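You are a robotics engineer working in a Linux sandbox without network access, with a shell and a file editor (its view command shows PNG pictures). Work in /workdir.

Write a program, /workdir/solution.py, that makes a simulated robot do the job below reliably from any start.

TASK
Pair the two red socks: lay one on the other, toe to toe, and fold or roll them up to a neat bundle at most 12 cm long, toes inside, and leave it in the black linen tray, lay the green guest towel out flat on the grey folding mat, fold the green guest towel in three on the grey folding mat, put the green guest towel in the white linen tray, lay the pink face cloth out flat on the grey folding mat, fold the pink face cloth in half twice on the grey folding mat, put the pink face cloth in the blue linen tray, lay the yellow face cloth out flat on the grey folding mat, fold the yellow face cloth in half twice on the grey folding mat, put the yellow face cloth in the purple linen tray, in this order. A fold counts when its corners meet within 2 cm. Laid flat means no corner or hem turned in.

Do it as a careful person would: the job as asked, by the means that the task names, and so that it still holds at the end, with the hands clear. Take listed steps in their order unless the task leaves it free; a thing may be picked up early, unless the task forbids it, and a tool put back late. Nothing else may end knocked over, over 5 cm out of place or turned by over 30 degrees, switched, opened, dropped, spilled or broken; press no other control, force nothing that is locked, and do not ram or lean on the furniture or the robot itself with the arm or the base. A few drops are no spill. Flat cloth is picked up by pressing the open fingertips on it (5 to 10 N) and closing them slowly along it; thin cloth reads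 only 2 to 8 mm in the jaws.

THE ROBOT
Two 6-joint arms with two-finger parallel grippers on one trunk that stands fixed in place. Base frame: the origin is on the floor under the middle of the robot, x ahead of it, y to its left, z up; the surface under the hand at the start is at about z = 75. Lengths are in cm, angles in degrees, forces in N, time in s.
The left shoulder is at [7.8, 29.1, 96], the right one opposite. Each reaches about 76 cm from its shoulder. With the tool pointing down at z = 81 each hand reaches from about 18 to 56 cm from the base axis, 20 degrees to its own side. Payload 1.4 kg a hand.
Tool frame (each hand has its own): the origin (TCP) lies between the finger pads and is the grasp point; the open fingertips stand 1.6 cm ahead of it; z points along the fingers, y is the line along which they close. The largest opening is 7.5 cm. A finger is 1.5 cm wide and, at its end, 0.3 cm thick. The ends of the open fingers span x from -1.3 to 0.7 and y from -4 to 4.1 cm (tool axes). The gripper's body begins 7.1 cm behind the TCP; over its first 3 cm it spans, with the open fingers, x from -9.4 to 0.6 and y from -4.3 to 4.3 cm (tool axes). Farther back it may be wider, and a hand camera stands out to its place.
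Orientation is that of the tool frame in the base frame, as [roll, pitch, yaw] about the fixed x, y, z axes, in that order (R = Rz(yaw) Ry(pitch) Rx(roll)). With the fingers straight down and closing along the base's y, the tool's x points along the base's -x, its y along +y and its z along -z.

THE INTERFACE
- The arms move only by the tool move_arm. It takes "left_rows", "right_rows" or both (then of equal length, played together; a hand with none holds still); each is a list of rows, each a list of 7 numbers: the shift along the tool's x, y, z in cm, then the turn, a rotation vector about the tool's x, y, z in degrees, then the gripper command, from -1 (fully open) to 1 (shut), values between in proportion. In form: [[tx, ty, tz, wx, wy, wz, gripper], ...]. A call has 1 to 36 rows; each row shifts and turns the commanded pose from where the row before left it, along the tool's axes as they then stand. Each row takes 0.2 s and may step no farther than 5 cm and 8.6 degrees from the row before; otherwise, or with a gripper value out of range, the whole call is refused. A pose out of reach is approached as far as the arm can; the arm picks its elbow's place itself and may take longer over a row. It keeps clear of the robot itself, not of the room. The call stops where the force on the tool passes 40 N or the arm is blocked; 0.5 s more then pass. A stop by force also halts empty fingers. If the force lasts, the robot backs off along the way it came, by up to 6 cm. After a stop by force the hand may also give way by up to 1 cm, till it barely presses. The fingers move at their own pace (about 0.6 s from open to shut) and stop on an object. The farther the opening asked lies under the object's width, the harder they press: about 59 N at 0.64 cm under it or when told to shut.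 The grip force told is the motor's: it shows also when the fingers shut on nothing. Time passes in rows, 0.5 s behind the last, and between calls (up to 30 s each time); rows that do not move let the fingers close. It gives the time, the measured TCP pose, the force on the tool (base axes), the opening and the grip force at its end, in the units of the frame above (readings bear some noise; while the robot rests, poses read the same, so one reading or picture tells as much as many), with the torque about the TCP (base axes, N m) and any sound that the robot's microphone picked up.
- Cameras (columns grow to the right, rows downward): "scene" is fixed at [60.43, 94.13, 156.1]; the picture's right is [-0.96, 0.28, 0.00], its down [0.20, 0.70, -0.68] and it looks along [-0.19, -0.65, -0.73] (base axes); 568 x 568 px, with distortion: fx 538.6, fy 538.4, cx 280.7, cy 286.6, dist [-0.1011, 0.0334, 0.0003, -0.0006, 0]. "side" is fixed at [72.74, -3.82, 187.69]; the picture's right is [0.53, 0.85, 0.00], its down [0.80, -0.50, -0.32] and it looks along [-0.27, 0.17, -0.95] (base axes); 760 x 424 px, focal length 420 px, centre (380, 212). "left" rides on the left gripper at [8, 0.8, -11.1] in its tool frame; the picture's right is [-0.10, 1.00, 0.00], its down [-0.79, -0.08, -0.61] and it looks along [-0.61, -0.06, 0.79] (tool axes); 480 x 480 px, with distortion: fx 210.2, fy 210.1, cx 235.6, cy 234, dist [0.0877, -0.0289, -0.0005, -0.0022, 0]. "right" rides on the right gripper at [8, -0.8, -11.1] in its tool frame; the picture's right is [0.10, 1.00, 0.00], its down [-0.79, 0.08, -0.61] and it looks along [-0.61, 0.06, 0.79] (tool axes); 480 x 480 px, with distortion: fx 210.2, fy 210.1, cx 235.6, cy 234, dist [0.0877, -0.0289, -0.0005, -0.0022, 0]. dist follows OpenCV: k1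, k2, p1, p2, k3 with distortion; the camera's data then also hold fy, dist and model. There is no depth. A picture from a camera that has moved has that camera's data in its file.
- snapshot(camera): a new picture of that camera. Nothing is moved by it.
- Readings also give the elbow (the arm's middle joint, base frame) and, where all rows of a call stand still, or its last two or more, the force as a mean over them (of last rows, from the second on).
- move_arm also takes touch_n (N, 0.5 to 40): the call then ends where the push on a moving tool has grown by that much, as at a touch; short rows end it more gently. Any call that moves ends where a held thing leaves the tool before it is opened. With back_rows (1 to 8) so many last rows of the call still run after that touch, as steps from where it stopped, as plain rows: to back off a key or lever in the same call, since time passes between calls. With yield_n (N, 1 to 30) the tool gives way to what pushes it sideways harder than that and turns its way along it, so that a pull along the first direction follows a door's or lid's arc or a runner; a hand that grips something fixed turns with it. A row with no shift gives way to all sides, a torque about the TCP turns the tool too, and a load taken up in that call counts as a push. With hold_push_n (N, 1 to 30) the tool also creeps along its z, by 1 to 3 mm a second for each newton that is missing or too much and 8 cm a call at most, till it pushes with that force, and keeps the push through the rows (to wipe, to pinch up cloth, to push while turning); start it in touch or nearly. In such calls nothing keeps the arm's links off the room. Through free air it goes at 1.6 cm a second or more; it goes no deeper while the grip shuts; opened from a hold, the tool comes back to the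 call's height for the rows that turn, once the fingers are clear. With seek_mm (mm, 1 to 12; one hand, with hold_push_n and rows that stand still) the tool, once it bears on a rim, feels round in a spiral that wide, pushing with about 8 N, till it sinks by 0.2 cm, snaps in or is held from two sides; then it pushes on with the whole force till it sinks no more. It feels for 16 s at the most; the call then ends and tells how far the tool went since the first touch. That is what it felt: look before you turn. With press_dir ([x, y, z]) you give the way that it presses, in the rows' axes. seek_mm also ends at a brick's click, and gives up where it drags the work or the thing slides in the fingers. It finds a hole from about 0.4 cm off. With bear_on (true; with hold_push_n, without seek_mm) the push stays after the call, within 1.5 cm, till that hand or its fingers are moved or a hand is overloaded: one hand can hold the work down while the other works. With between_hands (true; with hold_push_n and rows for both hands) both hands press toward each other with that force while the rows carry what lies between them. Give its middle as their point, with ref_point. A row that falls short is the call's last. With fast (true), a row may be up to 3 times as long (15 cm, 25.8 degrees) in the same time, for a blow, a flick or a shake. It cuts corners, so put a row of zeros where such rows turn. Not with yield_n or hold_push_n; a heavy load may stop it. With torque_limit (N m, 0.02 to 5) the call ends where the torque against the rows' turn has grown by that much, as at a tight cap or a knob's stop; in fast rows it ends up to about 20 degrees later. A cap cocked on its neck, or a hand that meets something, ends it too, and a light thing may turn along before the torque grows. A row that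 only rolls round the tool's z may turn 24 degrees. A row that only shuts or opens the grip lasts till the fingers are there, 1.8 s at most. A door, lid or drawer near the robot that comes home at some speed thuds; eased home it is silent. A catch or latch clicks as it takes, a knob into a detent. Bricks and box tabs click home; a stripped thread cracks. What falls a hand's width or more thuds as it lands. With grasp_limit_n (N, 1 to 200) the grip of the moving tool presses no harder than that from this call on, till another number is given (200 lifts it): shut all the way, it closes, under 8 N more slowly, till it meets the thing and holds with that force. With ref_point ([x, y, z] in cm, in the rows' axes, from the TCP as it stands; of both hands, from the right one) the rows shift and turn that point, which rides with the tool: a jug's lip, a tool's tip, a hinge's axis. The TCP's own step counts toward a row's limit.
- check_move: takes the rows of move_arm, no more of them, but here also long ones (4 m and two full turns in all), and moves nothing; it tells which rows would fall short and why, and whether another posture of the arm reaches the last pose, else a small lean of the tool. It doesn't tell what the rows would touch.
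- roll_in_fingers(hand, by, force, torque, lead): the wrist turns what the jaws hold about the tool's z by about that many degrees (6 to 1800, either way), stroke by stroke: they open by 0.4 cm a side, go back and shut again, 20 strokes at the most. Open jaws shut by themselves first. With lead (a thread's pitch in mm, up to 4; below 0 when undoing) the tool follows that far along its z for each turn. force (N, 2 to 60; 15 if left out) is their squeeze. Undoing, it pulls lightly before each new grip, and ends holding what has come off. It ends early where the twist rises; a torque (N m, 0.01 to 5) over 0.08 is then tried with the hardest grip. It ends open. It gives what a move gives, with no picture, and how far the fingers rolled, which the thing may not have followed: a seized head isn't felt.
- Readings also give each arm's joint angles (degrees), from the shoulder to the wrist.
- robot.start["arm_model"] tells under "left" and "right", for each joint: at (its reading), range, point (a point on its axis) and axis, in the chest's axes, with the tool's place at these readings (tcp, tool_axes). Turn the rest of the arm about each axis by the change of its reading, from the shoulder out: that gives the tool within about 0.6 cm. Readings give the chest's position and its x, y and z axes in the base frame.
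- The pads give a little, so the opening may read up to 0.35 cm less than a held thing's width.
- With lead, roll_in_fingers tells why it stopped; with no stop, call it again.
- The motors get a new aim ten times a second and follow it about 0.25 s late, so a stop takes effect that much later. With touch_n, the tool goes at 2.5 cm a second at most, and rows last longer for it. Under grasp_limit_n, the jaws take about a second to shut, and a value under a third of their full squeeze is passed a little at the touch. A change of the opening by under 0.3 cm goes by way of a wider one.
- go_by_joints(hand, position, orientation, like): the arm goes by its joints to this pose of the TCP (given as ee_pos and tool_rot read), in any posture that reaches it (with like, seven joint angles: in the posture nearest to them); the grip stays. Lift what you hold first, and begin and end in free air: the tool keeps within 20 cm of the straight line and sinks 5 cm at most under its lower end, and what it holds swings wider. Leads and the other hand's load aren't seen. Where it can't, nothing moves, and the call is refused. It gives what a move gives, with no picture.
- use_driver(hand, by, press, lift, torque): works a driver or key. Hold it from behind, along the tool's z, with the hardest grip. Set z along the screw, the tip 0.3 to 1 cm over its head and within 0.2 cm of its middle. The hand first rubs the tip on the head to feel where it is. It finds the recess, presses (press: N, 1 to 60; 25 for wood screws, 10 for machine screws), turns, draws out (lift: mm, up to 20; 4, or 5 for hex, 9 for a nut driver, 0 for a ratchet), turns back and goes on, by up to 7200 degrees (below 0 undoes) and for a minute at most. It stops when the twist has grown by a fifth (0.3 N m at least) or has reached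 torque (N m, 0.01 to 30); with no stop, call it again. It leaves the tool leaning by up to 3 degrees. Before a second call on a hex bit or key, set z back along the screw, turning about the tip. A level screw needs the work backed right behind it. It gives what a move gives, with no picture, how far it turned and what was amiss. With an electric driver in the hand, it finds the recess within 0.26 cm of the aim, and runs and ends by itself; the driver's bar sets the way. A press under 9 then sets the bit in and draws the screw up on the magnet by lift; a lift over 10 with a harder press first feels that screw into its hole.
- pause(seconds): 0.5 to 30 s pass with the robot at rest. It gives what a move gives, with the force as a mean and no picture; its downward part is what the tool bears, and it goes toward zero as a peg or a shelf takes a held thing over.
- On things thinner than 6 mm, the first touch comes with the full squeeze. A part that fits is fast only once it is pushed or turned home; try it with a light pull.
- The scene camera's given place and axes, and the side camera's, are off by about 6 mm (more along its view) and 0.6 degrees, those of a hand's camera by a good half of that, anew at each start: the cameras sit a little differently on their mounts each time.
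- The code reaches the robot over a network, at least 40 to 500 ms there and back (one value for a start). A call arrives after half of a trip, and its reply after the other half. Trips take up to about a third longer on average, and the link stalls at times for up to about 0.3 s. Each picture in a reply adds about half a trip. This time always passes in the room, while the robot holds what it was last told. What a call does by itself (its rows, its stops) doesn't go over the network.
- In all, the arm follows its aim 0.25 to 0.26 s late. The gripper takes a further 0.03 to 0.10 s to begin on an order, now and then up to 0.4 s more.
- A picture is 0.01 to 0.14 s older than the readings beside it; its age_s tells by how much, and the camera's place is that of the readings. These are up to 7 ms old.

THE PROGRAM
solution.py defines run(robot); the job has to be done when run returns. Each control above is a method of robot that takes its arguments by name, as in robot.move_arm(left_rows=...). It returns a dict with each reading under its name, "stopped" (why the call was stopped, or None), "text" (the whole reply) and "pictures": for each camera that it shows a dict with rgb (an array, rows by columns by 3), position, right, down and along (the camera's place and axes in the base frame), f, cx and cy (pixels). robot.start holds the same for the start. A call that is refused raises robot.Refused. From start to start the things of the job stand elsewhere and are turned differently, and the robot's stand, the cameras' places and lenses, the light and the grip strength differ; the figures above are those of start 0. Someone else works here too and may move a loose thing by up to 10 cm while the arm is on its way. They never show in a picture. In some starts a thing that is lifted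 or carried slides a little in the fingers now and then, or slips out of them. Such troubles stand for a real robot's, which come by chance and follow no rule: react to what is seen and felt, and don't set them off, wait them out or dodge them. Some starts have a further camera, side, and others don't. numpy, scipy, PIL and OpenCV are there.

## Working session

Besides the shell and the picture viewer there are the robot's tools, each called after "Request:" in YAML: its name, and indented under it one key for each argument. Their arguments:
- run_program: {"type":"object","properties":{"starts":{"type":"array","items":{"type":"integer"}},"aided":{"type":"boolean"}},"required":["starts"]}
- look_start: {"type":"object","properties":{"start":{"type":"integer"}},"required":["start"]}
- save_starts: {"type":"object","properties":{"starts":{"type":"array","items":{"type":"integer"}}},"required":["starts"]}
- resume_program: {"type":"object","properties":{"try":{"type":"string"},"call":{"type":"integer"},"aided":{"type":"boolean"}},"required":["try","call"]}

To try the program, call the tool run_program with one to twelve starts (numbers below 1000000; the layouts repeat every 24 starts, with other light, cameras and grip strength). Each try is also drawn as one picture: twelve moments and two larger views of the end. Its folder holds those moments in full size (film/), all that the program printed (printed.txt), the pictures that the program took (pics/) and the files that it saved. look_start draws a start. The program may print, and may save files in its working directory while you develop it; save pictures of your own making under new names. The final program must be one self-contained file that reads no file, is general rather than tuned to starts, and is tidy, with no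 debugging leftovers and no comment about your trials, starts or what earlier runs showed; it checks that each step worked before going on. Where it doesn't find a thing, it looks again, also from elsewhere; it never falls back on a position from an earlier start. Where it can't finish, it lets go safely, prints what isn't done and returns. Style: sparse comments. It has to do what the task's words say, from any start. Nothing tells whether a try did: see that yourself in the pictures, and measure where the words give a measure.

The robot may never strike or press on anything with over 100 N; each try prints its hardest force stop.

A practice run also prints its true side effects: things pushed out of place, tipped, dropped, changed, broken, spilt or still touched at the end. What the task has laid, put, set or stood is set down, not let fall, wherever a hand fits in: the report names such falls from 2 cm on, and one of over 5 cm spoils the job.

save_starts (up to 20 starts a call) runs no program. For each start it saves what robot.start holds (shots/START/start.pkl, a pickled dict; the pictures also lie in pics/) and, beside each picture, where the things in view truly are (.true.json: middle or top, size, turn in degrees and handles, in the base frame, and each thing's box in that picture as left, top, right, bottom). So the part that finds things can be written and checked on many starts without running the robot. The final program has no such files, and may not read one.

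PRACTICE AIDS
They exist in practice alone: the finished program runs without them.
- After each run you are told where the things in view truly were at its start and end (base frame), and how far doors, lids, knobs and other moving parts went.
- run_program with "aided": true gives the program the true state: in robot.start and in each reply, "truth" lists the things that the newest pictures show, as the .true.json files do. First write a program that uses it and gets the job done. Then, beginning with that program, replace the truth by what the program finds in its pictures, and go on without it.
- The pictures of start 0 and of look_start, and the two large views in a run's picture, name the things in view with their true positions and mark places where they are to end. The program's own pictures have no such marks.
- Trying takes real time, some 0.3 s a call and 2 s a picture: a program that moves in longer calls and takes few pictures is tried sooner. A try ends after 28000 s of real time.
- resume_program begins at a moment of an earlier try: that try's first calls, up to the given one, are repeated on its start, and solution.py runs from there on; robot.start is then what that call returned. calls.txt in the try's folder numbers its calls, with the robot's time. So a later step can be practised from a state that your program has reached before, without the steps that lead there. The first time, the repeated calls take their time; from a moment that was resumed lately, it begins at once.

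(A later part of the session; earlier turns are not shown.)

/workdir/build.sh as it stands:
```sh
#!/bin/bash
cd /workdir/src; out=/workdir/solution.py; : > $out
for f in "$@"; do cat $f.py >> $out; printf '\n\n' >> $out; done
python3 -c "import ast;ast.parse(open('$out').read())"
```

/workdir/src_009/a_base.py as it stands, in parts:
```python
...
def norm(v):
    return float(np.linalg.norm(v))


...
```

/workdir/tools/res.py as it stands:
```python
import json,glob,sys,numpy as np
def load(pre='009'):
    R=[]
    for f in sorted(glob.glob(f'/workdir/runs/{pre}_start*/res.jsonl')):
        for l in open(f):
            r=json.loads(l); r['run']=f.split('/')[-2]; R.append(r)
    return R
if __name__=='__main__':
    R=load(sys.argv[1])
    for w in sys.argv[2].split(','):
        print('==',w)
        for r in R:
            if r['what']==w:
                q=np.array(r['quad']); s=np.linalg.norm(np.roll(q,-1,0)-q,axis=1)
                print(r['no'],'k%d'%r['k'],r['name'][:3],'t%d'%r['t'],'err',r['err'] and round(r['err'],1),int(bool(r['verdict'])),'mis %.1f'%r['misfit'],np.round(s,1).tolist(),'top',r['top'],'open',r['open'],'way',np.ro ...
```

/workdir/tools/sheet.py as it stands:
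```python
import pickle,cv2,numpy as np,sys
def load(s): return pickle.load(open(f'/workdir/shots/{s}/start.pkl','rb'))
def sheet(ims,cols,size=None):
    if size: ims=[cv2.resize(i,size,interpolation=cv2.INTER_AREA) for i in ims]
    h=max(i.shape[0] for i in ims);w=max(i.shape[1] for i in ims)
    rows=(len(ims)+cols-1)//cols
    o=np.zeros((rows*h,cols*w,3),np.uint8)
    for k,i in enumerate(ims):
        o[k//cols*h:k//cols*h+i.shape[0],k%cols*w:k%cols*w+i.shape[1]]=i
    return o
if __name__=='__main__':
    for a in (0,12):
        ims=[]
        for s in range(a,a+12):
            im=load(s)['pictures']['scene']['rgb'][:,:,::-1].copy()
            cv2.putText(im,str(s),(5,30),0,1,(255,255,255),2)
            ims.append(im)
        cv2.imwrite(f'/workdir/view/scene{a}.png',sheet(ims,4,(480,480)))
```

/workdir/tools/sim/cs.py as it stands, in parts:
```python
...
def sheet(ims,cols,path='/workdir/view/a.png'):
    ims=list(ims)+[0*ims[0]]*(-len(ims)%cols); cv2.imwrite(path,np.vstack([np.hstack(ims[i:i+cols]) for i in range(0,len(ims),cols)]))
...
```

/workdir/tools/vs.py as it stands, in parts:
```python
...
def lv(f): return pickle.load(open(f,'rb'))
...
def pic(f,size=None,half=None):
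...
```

View /workdir/view/a.png

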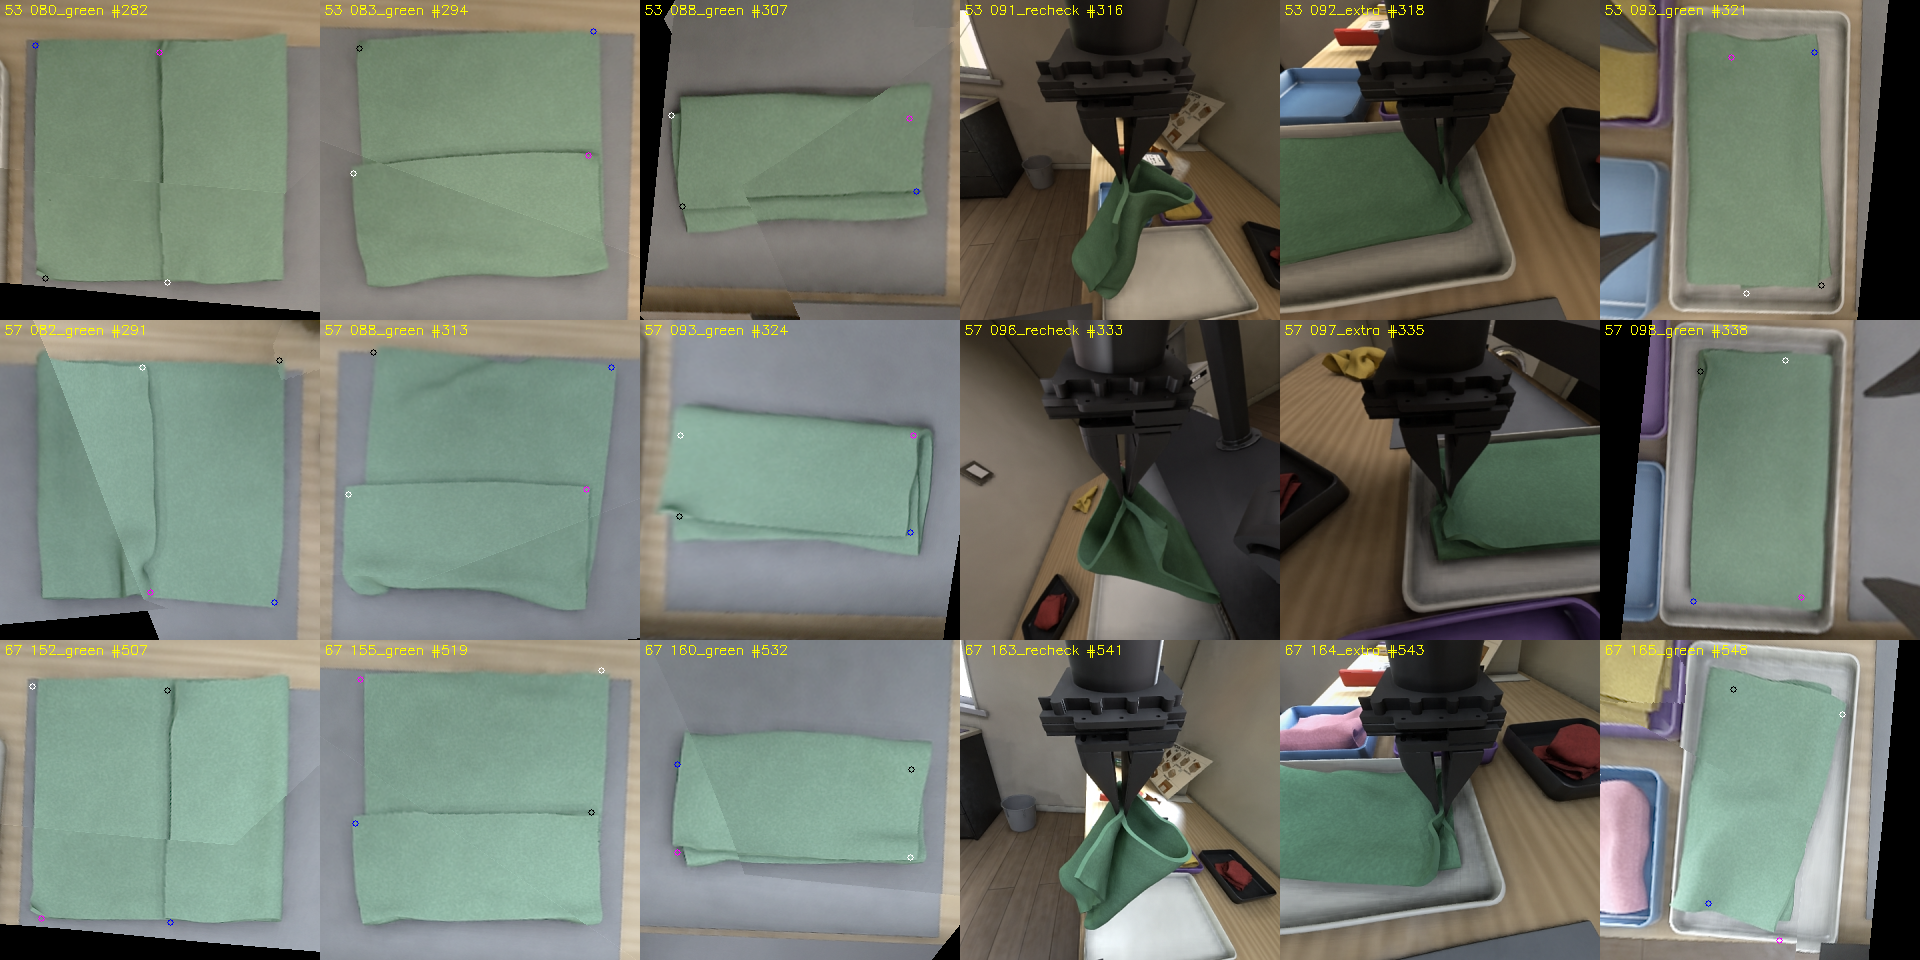

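```bash
cd /workdir; export OMP_NUM_THREADS=1 OPENBLAS_NUM_THREADS=1; cat > /tmp/q.py <<'E'
import sys; sys.path.insert(0,'/workdir/tools')
from vs import *
from res import *
R=load('009'); ims=[]
for no in (49,50,52,58,59,67):
    rs=[r for r in R if r['no']==no and r['what'].startswith('sock')][1:5]
    for r in rs:
        f=glob.glob(f'/workdir/runs/009_start{no}/v/{r["k"]:03d}_*')[0]; ims.append(pic(f,240,16 if r is rs[0] else 10))
        if r in rs[2:]:
            d=lv(f); P=np.array([c for n in('red sock0','red sock1') for c in d['T'][n]['corners']]); print(no,r['what'],np.round(cv2.minAreaRect(P[:,:2].astype(np.float32))[1],1),round(np.linalg.norm(P[:,None,:2]-P[:,:2],axis=-1).max(),1),round(r['length'],1),[d['T'][n]['top_z'] for n in('red sock0','red sock1')],np.array(r['T'])[:,0,2])
cv2.imwrite('/workdir/view/a.png',sheet(ims,8))
E
GAM=1 python /tmp/q.py
```

```text
49 sockfold [ 6.8 10.2] 11.7 9.5 [80.0, 78.8] [76.8 76.8]
49 sockstowed [9.1 6. ] 10.8 12.3 [80.7, 79.9] [77.2 76.6]
50 sockfold [8.2 9.7] 11.8 9.7 [80.1, 78.9] [76.7 75.8]
50 sockstowed [8.3 8.1] 11.1 11.6 [79.9, 79.2] [76.2 75.5]
52 sockfold [9.  9.7] 11.5 9.2 [79.6, 78.9] [76.9 77. ]
52 sockstowed [7.6 8.7] 10.9 11.0 [80.5, 79.5] [76.9 76.3]
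58 sockfold [ 6.8 10.2] 11.8 9.8 [79.5, 78.8] [76.9 76.9]
58 sockstowed [9.4 6.1] 10.7 12.6 [80.9, 80.0] [77.4 77.3]
59 sockfold [7.6 9.5] 11.3 9.1 [79.4, 78.8] [76.6 76.7]
59 sockstowed [9.4 7.3] 11.7 12.0 [80.2, 79.7] [76.9 76.5]
67 sockfold [7.5 8.7] 10.6 8.5 [80.4, 79.2] [76.8 76.4]
67 sockstowed [9.1 7.3] 11.0 11.0 [80.2, 79.6] [76.6 75.9]
```

View /workdir/view/a.png

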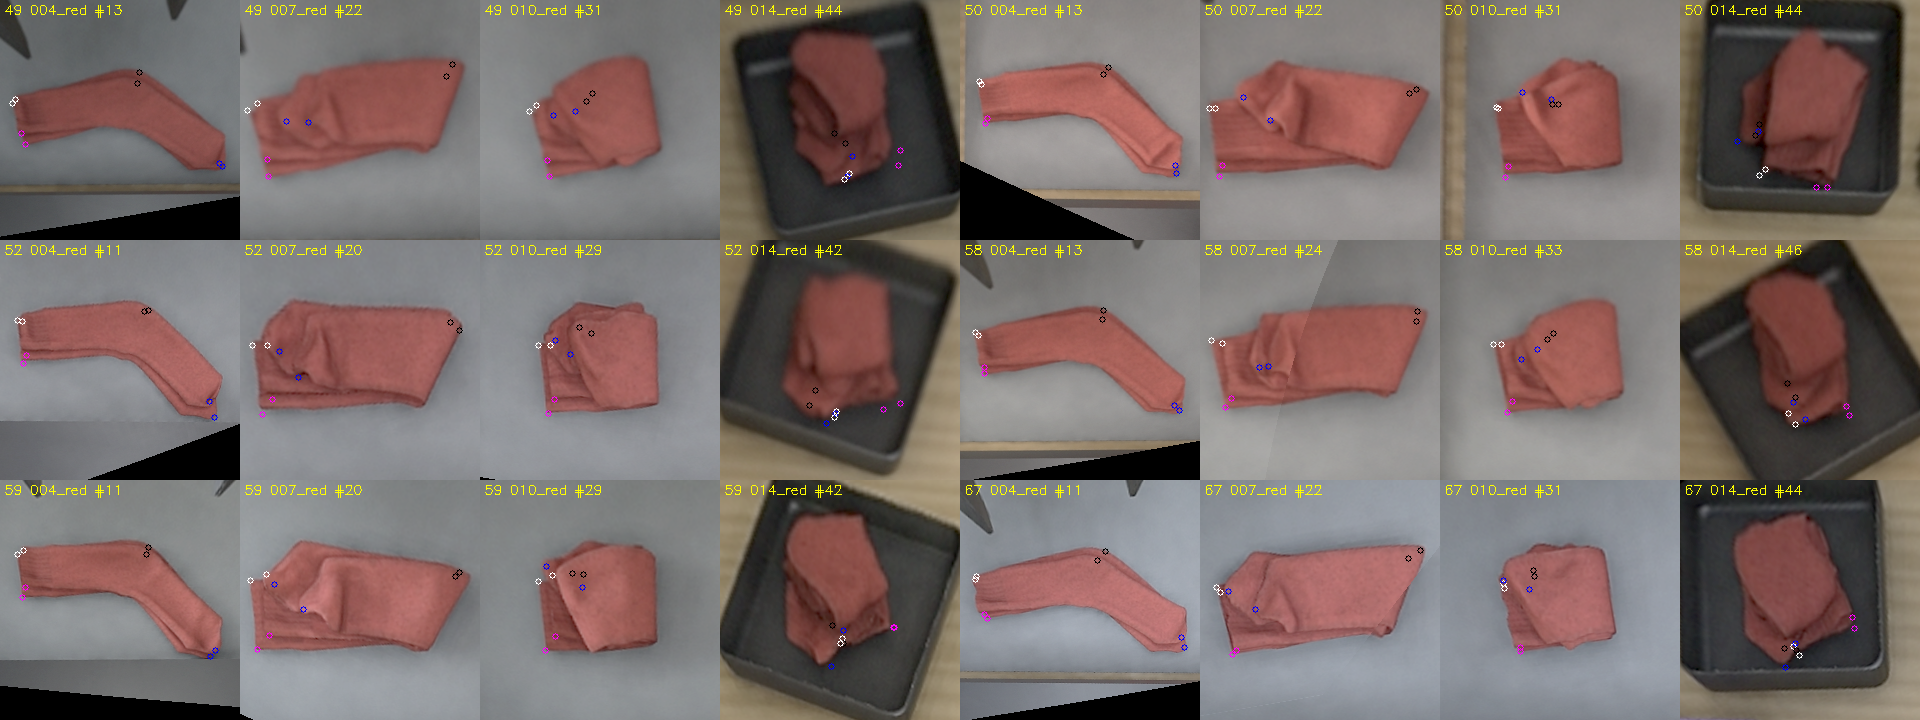

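```bash
cd /workdir; wc -l src/*; cat mk.sh
```

```text
   155 src/a_base.py
   119 src/b_view.py
   109 src/c_world.py
   228 src/d_rig.py
   100 src/dev.py
   222 src/e_see.py
   238 src/f_hands.py
   147 src/g_cloth.py
   225 src/h_fold.py
   151 src/i_socks.py
    19 src/j_job.py
    13 src/x_dev.py
    70 src/x_e1.py
   100 src/x_e2.py
    31 src/x_map.py
    30 src/x_map2.py
    83 src/x_prim.py
  2040 total
#!/bin/bash
/workdir/build.sh a_base b_view c_world d_rig e_see f_hands g_cloth h_fold i_socks j_job dev ${1:-x_dev}
```

```bash
cd /workdir; cat src/a_base.py src/b_view.py src/c_world.py
```

```text
import functools
import itertools
import math
import re

import cv2
import numpy as np
from scipy import ndimage, spatial
from scipy.spatial.transform import Rotation

HANDS = ("left", "right")
SIDE = {"left": 1.0, "right": -1.0}
UP = np.array([0.0, 0.0, 1.0])
OPEN, SHUT = -1.0, 1.0


class Failed(Exception):
    pass


# ---------------------------------------------------------------- geometry

def vec(*a):
    return np.array(a, float)


def norm(v):
    return float(np.linalg.norm(v))


def unit(v):
    return np.asarray(v, float) / (norm(v) + 1e-12)


def at(xy, z):
    return vec(xy[0], xy[1], z)


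def perp(v):
    return vec(-v[1], v[0])


def heading(v):
    return math.degrees(math.atan2(v[1], v[0]))


def toward(deg):
    return vec(math.cos(math.radians(deg)), math.sin(math.radians(deg)))


def wrap(deg, period=360.0):
    return (deg + period / 2) % period - period / 2


def rot(rotvec_deg):
    return cv2.Rodrigues(np.radians(np.asarray(rotvec_deg, float)))[0]


def rotvec(R):
    return np.degrees(Rotation.from_matrix(R).as_rotvec())


def tool_frame(yaw, lean=0.0):
    """Fingers down, camera looking along `yaw`; `lean` swings the fingers that way."""
    angles = np.stack(np.broadcast_arrays(yaw, -np.asarray(lean)), -1)
    return Rotation.from_euler("ZY", angles, degrees=True).as_matrix() * [-1, 1, -1]


def tipped(way, deg):
    """The turn that swings fingers that point down by `deg` toward the level direction `way`."""
    return Rotation.from_rotvec(raised(np.asarray(way)[..., ::-1] * [deg, -deg], 0.0), degrees=True).as_matrix()


def raised(pts, z):
    pts = np.asarray(pts, float)
    return np.concatenate([pts[..., :2], np.full(pts.shape[:-1] + (1,), z)], -1)


def rectangle(centre, yaw, size):
    u, v = toward(yaw) * size[0] / 2, toward(yaw + 90) * size[1] / 2
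    return np.array([u + v, v - u, -u - v, u - v]) + centre


# ---------------------------------------------------------------- arm

SHOULDER_Z, UPPER, FORE, WRIST, FINGER, CRANK, TIP = 96.0, 26.4, (24.5, 6.0), 7.4, 16.63, 4.4, 1.6
LIMITS = np.array([[-145, 170], [-85, 115], [31, 172], [-85, 85], [5, 175], [-114, 114]], float)
PLATE = vec(15.4, 41.5, 85.5)  # how far the robot's base plate reaches in x, y and z

# the hand as balls in tool axes: place, radius toward the robot's body, radius toward the other arm, lowest height
HAND_BALLS = np.array([(x, s * y, *rest) for x, y, *rest in (
    (0, 2.5, 0.5, 2.7, 1.7, 70), (-1, 3.5, -4, 4.0, 2.0, 77.3),
    (-1.8, 3.5, -8.6, 3.3, 1.7, 79.5), (-7, 3.5, -8.6, 4.7, 1.7, 79.5)) for s in (1, -1)]
    + [(-4.4, 0, -13, 4.2, 3.5, 81), (3, 0, -12, 2.4, 2.0, 79.5), (8, 0, -11.5, 2.9, 2.2, 79.7)])
LINK_RADII = (5.0, 4.8, 5.9, 3.8, 4.0, 5.0, 7.2, 5.2, 5.8, 4.8)
OUTER_RADII, RADII = np.r_[HAND_BALLS[:, 3], LINK_RADII], np.r_[HAND_BALLS[:, 4], LINK_RADII]


def arm_base(hand):
    return vec(6.0, 30.0 * SIDE[hand])


def forward(hand, q):
    """TCP, tool axes and the centres of the arm's balls, for one set of joint angles or many."""
    s, j = SIDE[hand], np.radians(q).T[..., None]
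    az, lift, pitch = -s * j[0], j[1] + j[2] - math.pi / 2, j[1] + j[2] + j[3] - math.pi / 2
    out = np.concatenate([np.cos(az), np.sin(az), 0 * az], -1)
    shoulder = at(arm_base(hand), SHOULDER_Z) + 2 * out
    elbow = shoulder + UPPER * (np.sin(j[1]) * out + np.cos(j[1]) * UP)
    wrist = elbow + np.cos(lift) * (FORE[0] * out + FORE[1] * UP) + np.sin(lift) * (FORE[1] * out - FORE[0] * UP)
    centre = wrist + WRIST * (np.cos(pitch) * out - np.sin(pitch) * UP)
    R = (Rotation.from_euler("ZYZ", np.concatenate([az, pitch, s * (j[4] - math.pi / 2)], -1))
         * Rotation.from_euler("XY", np.concatenate([-s * j[5], 0 * az + math.pi / 2], -1))).as_matrix()
    p = centre + R @ vec(CRANK, 0, FINGER)
    links = ([centre, centre + 4.5 * (np.sin(pitch) * out + np.cos(pitch) * UP)]
             + [wrist + t * (elbow - wrist) for t in (0, 0.25, 0.5, 0.75, 1)]
             + [shoulder + t * (elbow - shoulder) for t in (0.75, 0.25, 0.5)])
    return p, R, np.concatenate([p[..., None, :] + HAND_BALLS[:, :3] @ R.swapaxes(-1, -2), np.stack(links, -2)], -2)


def inverse(hand, p, R):
    """Joint angles with the elbow up, for one pose or many; beyond the arm's length the elbow overstretches."""
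    s, fore = SIDE[hand], math.hypot(*FORE)
    (yx, yy, yz), (zx, zy, zz) = R[..., 1].T, R[..., 2].T
    cx, cy, cz = (p - FINGER * R[..., 2] - CRANK * R[..., 0] - at(arm_base(hand), SHOULDER_Z)).T
    az = np.arctan2(cy, cx)
    ca, sa = np.cos(az), np.sin(az)
    pitch, swing = np.arctan2(-zz, zx * ca + zy * sa), np.arcsin(0.999999 * (zy * ca - zx * sa))
    cp, sp = np.cos(pitch), np.sin(pitch)
    r, h = np.hypot(cx, cy) - 2.0 - WRIST * cp, cz + WRIST * sp
    far = np.hypot(r, h)
    d = np.minimum(np.maximum(far, 2.0), UPPER + fore - 1e-3)
    q2 = np.arctan2(r, h) - np.arccos((UPPER ** 2 + d * d - fore ** 2) / (2 * UPPER * d))
    q3 = np.arccos((d * d - UPPER ** 2 - fore ** 2) / (2 * UPPER * fore)) + math.atan2(FORE[1], FORE[0])
    out = yx * ca + yy * sa
    roll = np.arctan2(out * sp + yz * cp, (yy * ca - yx * sa) * np.cos(swing) - (out * cp - yz * sp) * np.sin(swing))
    return np.degrees([-s * az, q2, q3 - 0.1 * (far - d), pitch - q2 - q3 + math.pi / 2,
                       math.pi / 2 + s * swing, -s * roll]).T


def body_gap(hand, pts):
    """Room left between the hand and the robot's plate, its mast or the upper arm."""
    own = pts[:, :len(HAND_BALLS)]
    over = np.abs(own) - PLATE
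    gaps = [np.linalg.norm(np.maximum(over, 0), axis=-1) + np.minimum(over.max(-1), 0),
            np.linalg.norm(own[..., :2], axis=-1) - 5.0,
            np.linalg.norm(own - pts[:, -1:], axis=-1) - 4.5,
            np.linalg.norm(own - at(arm_base(hand), SHOULDER_Z - 2), axis=-1) - 6.0]
    return (np.min(gaps, 0) - HAND_BALLS[:, 3]).min(1)


def arm_gaps(a, b):
    """Room between the arms, for every pose of one with every pose of the other."""
    d = spatial.distance.cdist(a.reshape(-1, 3), b.reshape(-1, 3)).reshape(len(a), len(RADII), len(b), len(RADII))
    return ((d - RADII[:, None, None]).min(1) - RADII).min(-1)
# ---------------------------------------------------------------- pictures

TABLE_Z, MAT_Z, RIM_Z = 75.0, 75.3, 78.0
MAT_SIZE = (34.0, 43.0)

# log(R/G), log(B/G) against the grey of the mat
TINTS = {"grey": (0.0, 0.0), "wood": (0.17, -0.30), "red": (0.85, -0.10), "green": (-0.36, -0.30),
         "pink": (0.43, 0.05), "yellow": (0.17, -0.76), "blue": (-0.28, 0.27), "purple": (0.21, 0.43)}
TINT_NAMES = list(TINTS)
TINT_TABLE = np.array(list(TINTS.values()), np.float32)
CLOTH_COLOURS = ("red", "green", "pink", "yellow")
# how well a log brightness, taken against the mat's, suits each kind of grey
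GREYS = {"black": ((-0.45, -0.1), (1, -1)), "white": ((-1.0, -0.4, 0.0, 0.4), (-1, 0, 0.3, 1)),
         "grey": ((-0.7, -0.4, 0.25, 0.5), (-0.6, 1, 1, -0.6))}

# outlines of the two open fingers about their tips, in the left camera's picture
FINGER_OUTLINES = (((-23.6, 33.6), (-7.6, 10.8), (0, 0), (3.6, 4.8), (5, 17), (4.8, 40)),
                   ((-0.8, 37.6), (-2.8, 7.6), (0, 0), (7.2, 7.6), (17, 23.6), (33, 36)))
FINGERTIPS = np.array([[0.75, -3.92, 1.6], [0.75, 3.92, 1.6]])


def sample(img, uv, outside=0.0):
    uv = np.asarray(uv, np.float32)
    flat = uv if uv.ndim == 3 else uv.reshape(1, -1, 2)
    out = cv2.remap(img, flat, None, cv2.INTER_LINEAR, borderValue=(outside,) * 4)
    return out.reshape(uv.shape[:-1] + img.shape[2:])


def nearest_tint(ch):
    d = ((ch[..., None, :2] - TINT_TABLE) ** 2).sum(-1)
    return d.argmin(-1), np.sqrt(d.min(-1))


class View:
    """A picture with its camera; R's columns are the picture's right, down and along."""

    def __init__(self, name, pic):
        self.name, self.rgb = name, np.ascontiguousarray(pic["rgb"])
        self.pos = np.array(pic["position"], float)
        u, _, vt = np.linalg.svd(np.array([pic["right"], pic["down"], pic["along"]], float).T)
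        self.R = u @ vt
        self.K = np.array([[pic["f"], 0, pic["cx"]], [0, pic.get("fy", pic["f"]), pic["cy"]], [0, 0, 1]], float)
        self.dist = np.array(pic.get("dist", np.zeros(5)), float)
        a = np.log(cv2.GaussianBlur(self.rgb.astype(np.float32), (0, 0), 0.7) + 4)
        self.ch = np.dstack([a[..., 0] - a[..., 1], a[..., 2] - a[..., 1], a[..., 1]])
        self.free = np.ones(self.rgb.shape[:2], np.float32)

    def project(self, pts):
        c = (np.asarray(pts, float) - self.pos) @ self.R
        depth = np.maximum(c[..., 2], 1e-3)
        x, y = c[..., 0] / depth, c[..., 1] / depth
        r2 = x * x + y * y
        k1, k2, p1, p2, k3 = self.dist
        f = 1 + r2 * (k1 + r2 * (k2 + r2 * k3))
        u = self.K[0, 0] * (x * f + 2 * p1 * x * y + p2 * (r2 + 2 * x * x)) + self.K[0, 2]
        v = self.K[1, 1] * (y * f + p1 * (r2 + 2 * y * y) + 2 * p2 * x * y) + self.K[1, 2]
        return np.where((r2 < 2.6)[..., None], np.stack([u, v], -1), -1e4)

    def ideal(self, uv):
        n = cv2.undistortPoints(np.asarray(uv, float).reshape(-1, 1, 2), self.K, self.dist).reshape(-1, 2)
        return np.c_[n, np.ones(len(n))]

    def on_plane(self, uv, z):
        d = self.ideal(uv) @ self.R.T
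        return self.pos + d * ((z - self.pos[2]) / np.minimum(d[:, 2], -1e-3))[:, None]

    def balance(self, cast, places):
        """Takes colour cast and exposure out, judged by the mat and the wood around it; returns them."""
        uv = self.project(places)
        s = sample(self.ch, uv)[sample(self.free, uv) > 0.99]
        s = s[s[:, 2] > 3.5]
        for reach in (0.2, 0.12, 0.08):
            kind, off = nearest_tint(s - cast)
            good = (kind < 2) & (off < reach)
            if good.sum() > 30:
                cast = np.median(s[good] - np.c_[TINT_TABLE[kind[good]], 0.15 * kind[good]], 0)
        self.ch -= cast
        return cast

    def fingertips(self, guesses):
        """Where the open fingers' tips stand in a hand's picture."""
        img, found = np.log(cv2.GaussianBlur(self.rgb.astype(np.float32), (0, 0), 0.7) + 8), []
        outlines = np.array(FINGER_OUTLINES, float)
        if self.name == "right":
            outlines = outlines[::-1, ::-1] * [-1, 1]
        shifts = np.mgrid[-14:14.1:0.5, -12:12.1:0.5].reshape(2, -1).T
        for guess, outline in zip(guesses, outlines):
            score = np.zeros(len(shifts))
            for a, b in zip(outline, outline[1:]):
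                out = -perp(unit(b - a)) * 1.8
                pts = guess + shifts[:, None] + np.linspace(a, b, 6)[1:-1]
                step = np.linalg.norm(sample(img, pts + out) - sample(img, pts - out), axis=-1)
                score += np.minimum(step, 0.9).sum(1)
            found.append(guess + shifts[score.argmax()])
        return np.array(found)

    def mat_edges(self, corners, reach):
        """Rows (side, ideal ray) where grey turns to wood within `reach` pixels of the mat's outline."""
        found, steps = [], np.arange(-reach - 6, reach + 7.0)
        for k in range(4):
            a, b = corners[k], corners[(k + 1) % 4]
            pts, along = np.linspace(a, b, 34)[2:-2], unit(b - a)
            uv = self.project(pts)
            t = self.project(pts + 0.1 * along) - uv
            n = np.c_[-t[:, 1], t[:, 0]] / (np.linalg.norm(t, axis=1)[:, None] + 1e-9)
            n *= np.sign(((self.project(pts - 0.1 * at(perp(along), 0)) - uv) * n).sum(1))[:, None]
            grid = uv[:, None] + steps[None, :, None] * n[:, None]
            s, free = sample(self.ch, grid), sample(self.free, grid) > 0.99
            w, off = (s[..., 0] * 0.17 - s[..., 1] * 0.3) / 0.119, np.abs(s[..., 0] * 0.3 + s[..., 1] * 0.17) / 0.345
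            grey = free & (np.abs(w) < 0.4) & (off < 0.08) & (np.abs(s[..., 2] + 0.15) < 0.7)
            wood = free & (w > 0.55) & (w < 1.6) & (off < 0.1) & (s[..., 2] > -1.0)
            hit = (w[:, 6:-6] < 0.5) & (w[:, 7:-5] >= 0.5) & wood[:, 8:-4] & wood[:, 9:-3]
            for j in range(5):
                hit &= grey[:, j:j - 12]
            for i in np.flatnonzero(hit.any(1)):
                j = 6 + min(np.flatnonzero(hit[i]), key=lambda j: abs(steps[j + 6]))
                found.append([k, *(uv[i] + n[i] * (steps[j] + (0.5 - w[i, j]) / (w[i, j + 1] - w[i, j])))])
        found = np.array(found).reshape(-1, 3)
        return np.c_[found[:, 0], self.ideal(found[:, 1:])] if len(found) else np.zeros((0, 4))
# ---------------------------------------------------------------- calibration

PLAIN_CAST = vec(0.0, 0.0, 4.4)


class World:
    """Running estimate of the mat's place and of how joints and cameras differ from their readings."""

    SLOT = {"left": 3, "right": 18, "scene": 33, "side": 39}

    def __init__(self):
        arm = [1, 1, 1, 3, 2.5, 2.5] + [0.8, 1.2, 0.8] + [0.3] * 3 + [0.35] * 3
        fixed = [0.6] * 3 + [0.5] * 3
        self.x = np.zeros(45)
        self.info = np.diag(1 / np.array([4, 4, 4] + arm * 2 + fixed * 2, float) ** 2)
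        self.cast, self.fixed = {}, set()

    def mat(self, x=None, shrink=0.0):
        x = self.x if x is None else x
        return rectangle(x[:2], x[2], np.array(MAT_SIZE) - 2 * shrink)

    def bias(self, hand, q, x=None):
        x = (self.x if x is None else x)[self.SLOT[hand]:]
        j = np.radians(q).T
        a, b, c = j[1], j[1] + j[2] - math.radians(104), j[1] + j[2] + j[3] - math.pi / 2
        load = [0.8 * np.sin(a) + 0.5 * np.cos(b) - 0.6, np.cos(b) + 0.3 * np.cos(c) - 0.9, np.cos(c)]
        d = np.zeros_like(q) + x[:6]
        d[..., 1:4] += x[6:9] * np.array(load).T
        return d

    def true_pose(self, hand, read, x=None):
        q = inverse(hand, *read)
        return forward(hand, q + self.bias(hand, q, x))[:2]

    def read_joints(self, hand, p, R):
        q = inverse(hand, p, R)
        return q - self.bias(hand, q - self.bias(hand, q))

    def camera(self, name, given, read, x):
        """True place and axes of a camera; x may end in six numbers for this picture's own error."""
        i = self.SLOT[name]
        if name not in HANDS:
            return given[0] + x[i:i + 3], rot(x[i + 3:i + 6]) @ given[1]
        p, R = self.true_pose(name, read, x)
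        if len(x) > 45:
            p, R = p + x[45:48], rot(x[48:51]) @ R
        return (p + R @ (read[1].T @ (given[0] - read[0]) + x[i + 9:i + 12]),
                R @ rot(x[i + 12:i + 15]) @ read[1].T @ given[1])

    def place(self, view, read=None, tips=False, own=True):
        """Puts the picture's camera where it truly is, and learns from it."""
        name, given = view.name, (view.pos, view.R)
        view.pos, view.R = self.camera(name, given, read, self.x)
        spread = (np.mgrid[-16:32:1.5, -30:30:1.5].reshape(2, -1).T @ rot([0, 0, self.x[2]])[:2, :2].T) + self.x[:2]
        first = name not in self.cast
        self.cast[name] = view.balance(self.cast.get(name, PLAIN_CAST), raised(spread, MAT_Z))
        if name in self.fixed:
            return view
        seen = None
        if tips:
            guess = (FINGERTIPS @ read[1].T + read[0] - given[0]) @ given[1] @ view.R.T + view.pos
            seen = view.ideal(view.fingertips(view.project(guess)))[:, :2]
        own_info = np.diag(1 / np.array([0.25] * 3 + [0.45] * 3) ** 2)
        prior, x0 = np.block([[self.info, np.zeros((45, 6))], [np.zeros((6, 45)), own_info]]), np.r_[self.x, np.zeros(6)]
        i = self.SLOT[name]
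        used = [0, 1, 2] + (list(range(i, i + 15)) + list(range(45, 51)) if name in HANDS else list(range(i, i + 6)))
        f, x = view.K[0, 0], x0.copy()

        def misfit(x, edges):
            pos, R = self.camera(name, given, read, x)
            c = raised(self.mat(x), MAT_Z) - pos
            n = (np.cross(c, np.roll(c, -1, 0)) @ R)[edges[:, 0].astype(int)]
            r = f * (n * edges[:, 1:]).sum(1) / np.linalg.norm(n[:, :2], axis=1) / 1.5
            if seen is None:
                return r
            mount = x[i + 9:i + 15]
            c = (FINGERTIPS - read[1].T @ (given[0] - read[0]) - mount[:3]) @ rot(mount[3:]) @ read[1].T @ given[1]
            return np.r_[r, f * (c[:, :2] / c[:, 2:] - seen).ravel() / 1.2]

        H = prior
        for reach, scales in ((38 if first else 14, (20, 6, 2)), (5, (1, 1))):
            edges = view.mat_edges(raised(self.mat(x), MAT_Z), reach)
            if len(edges) < 8:
                break
            for scale in scales:
                r = misfit(x, edges)
                J = np.zeros((len(r), 51))
                for k in used:
                    J[:, k] = (misfit(x + 1e-3 * np.eye(51)[k], edges) - r) / 1e-3
                w = 1 / (1 + (r / scale) ** 2)
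                H = prior + J.T @ (J * w[:, None])
                x = x - np.linalg.solve(H, J.T @ (w * r) + prior @ (x - x0))
            view.pos, view.R = self.camera(name, given, read, x)
        view.edges = np.bincount(edges[:, 0].astype(int), minlength=4)
        self.x = x[:45]
        self.info = H[:45, :45] - H[:45, 45:] @ np.linalg.solve(H[45:, 45:], H[45:, :45])
        view.pos, view.R = self.camera(name, given, read, x if own else self.x)
        if name not in HANDS and (view.edges > 6).sum() >= 3:
            self.fixed.add(name)
        return view

    def find_mat(self, views):
        """First guess at the mat: the grey rectangle that has wood around it."""
        for view in views:
            view.balance(PLAIN_CAST, raised(np.mgrid[20:70:2, -45:45:2].reshape(2, -1).T, MAT_Z))
        patch = Patch(views, "grey", vec(40, 0), 70, MAT_Z, 0.5)
        score, place, yaw = patch.fit_rectangle(MAT_SIZE, range(-20, 21, 2), 0.4)
        self.x[:3] = *place, yaw
        return score
```

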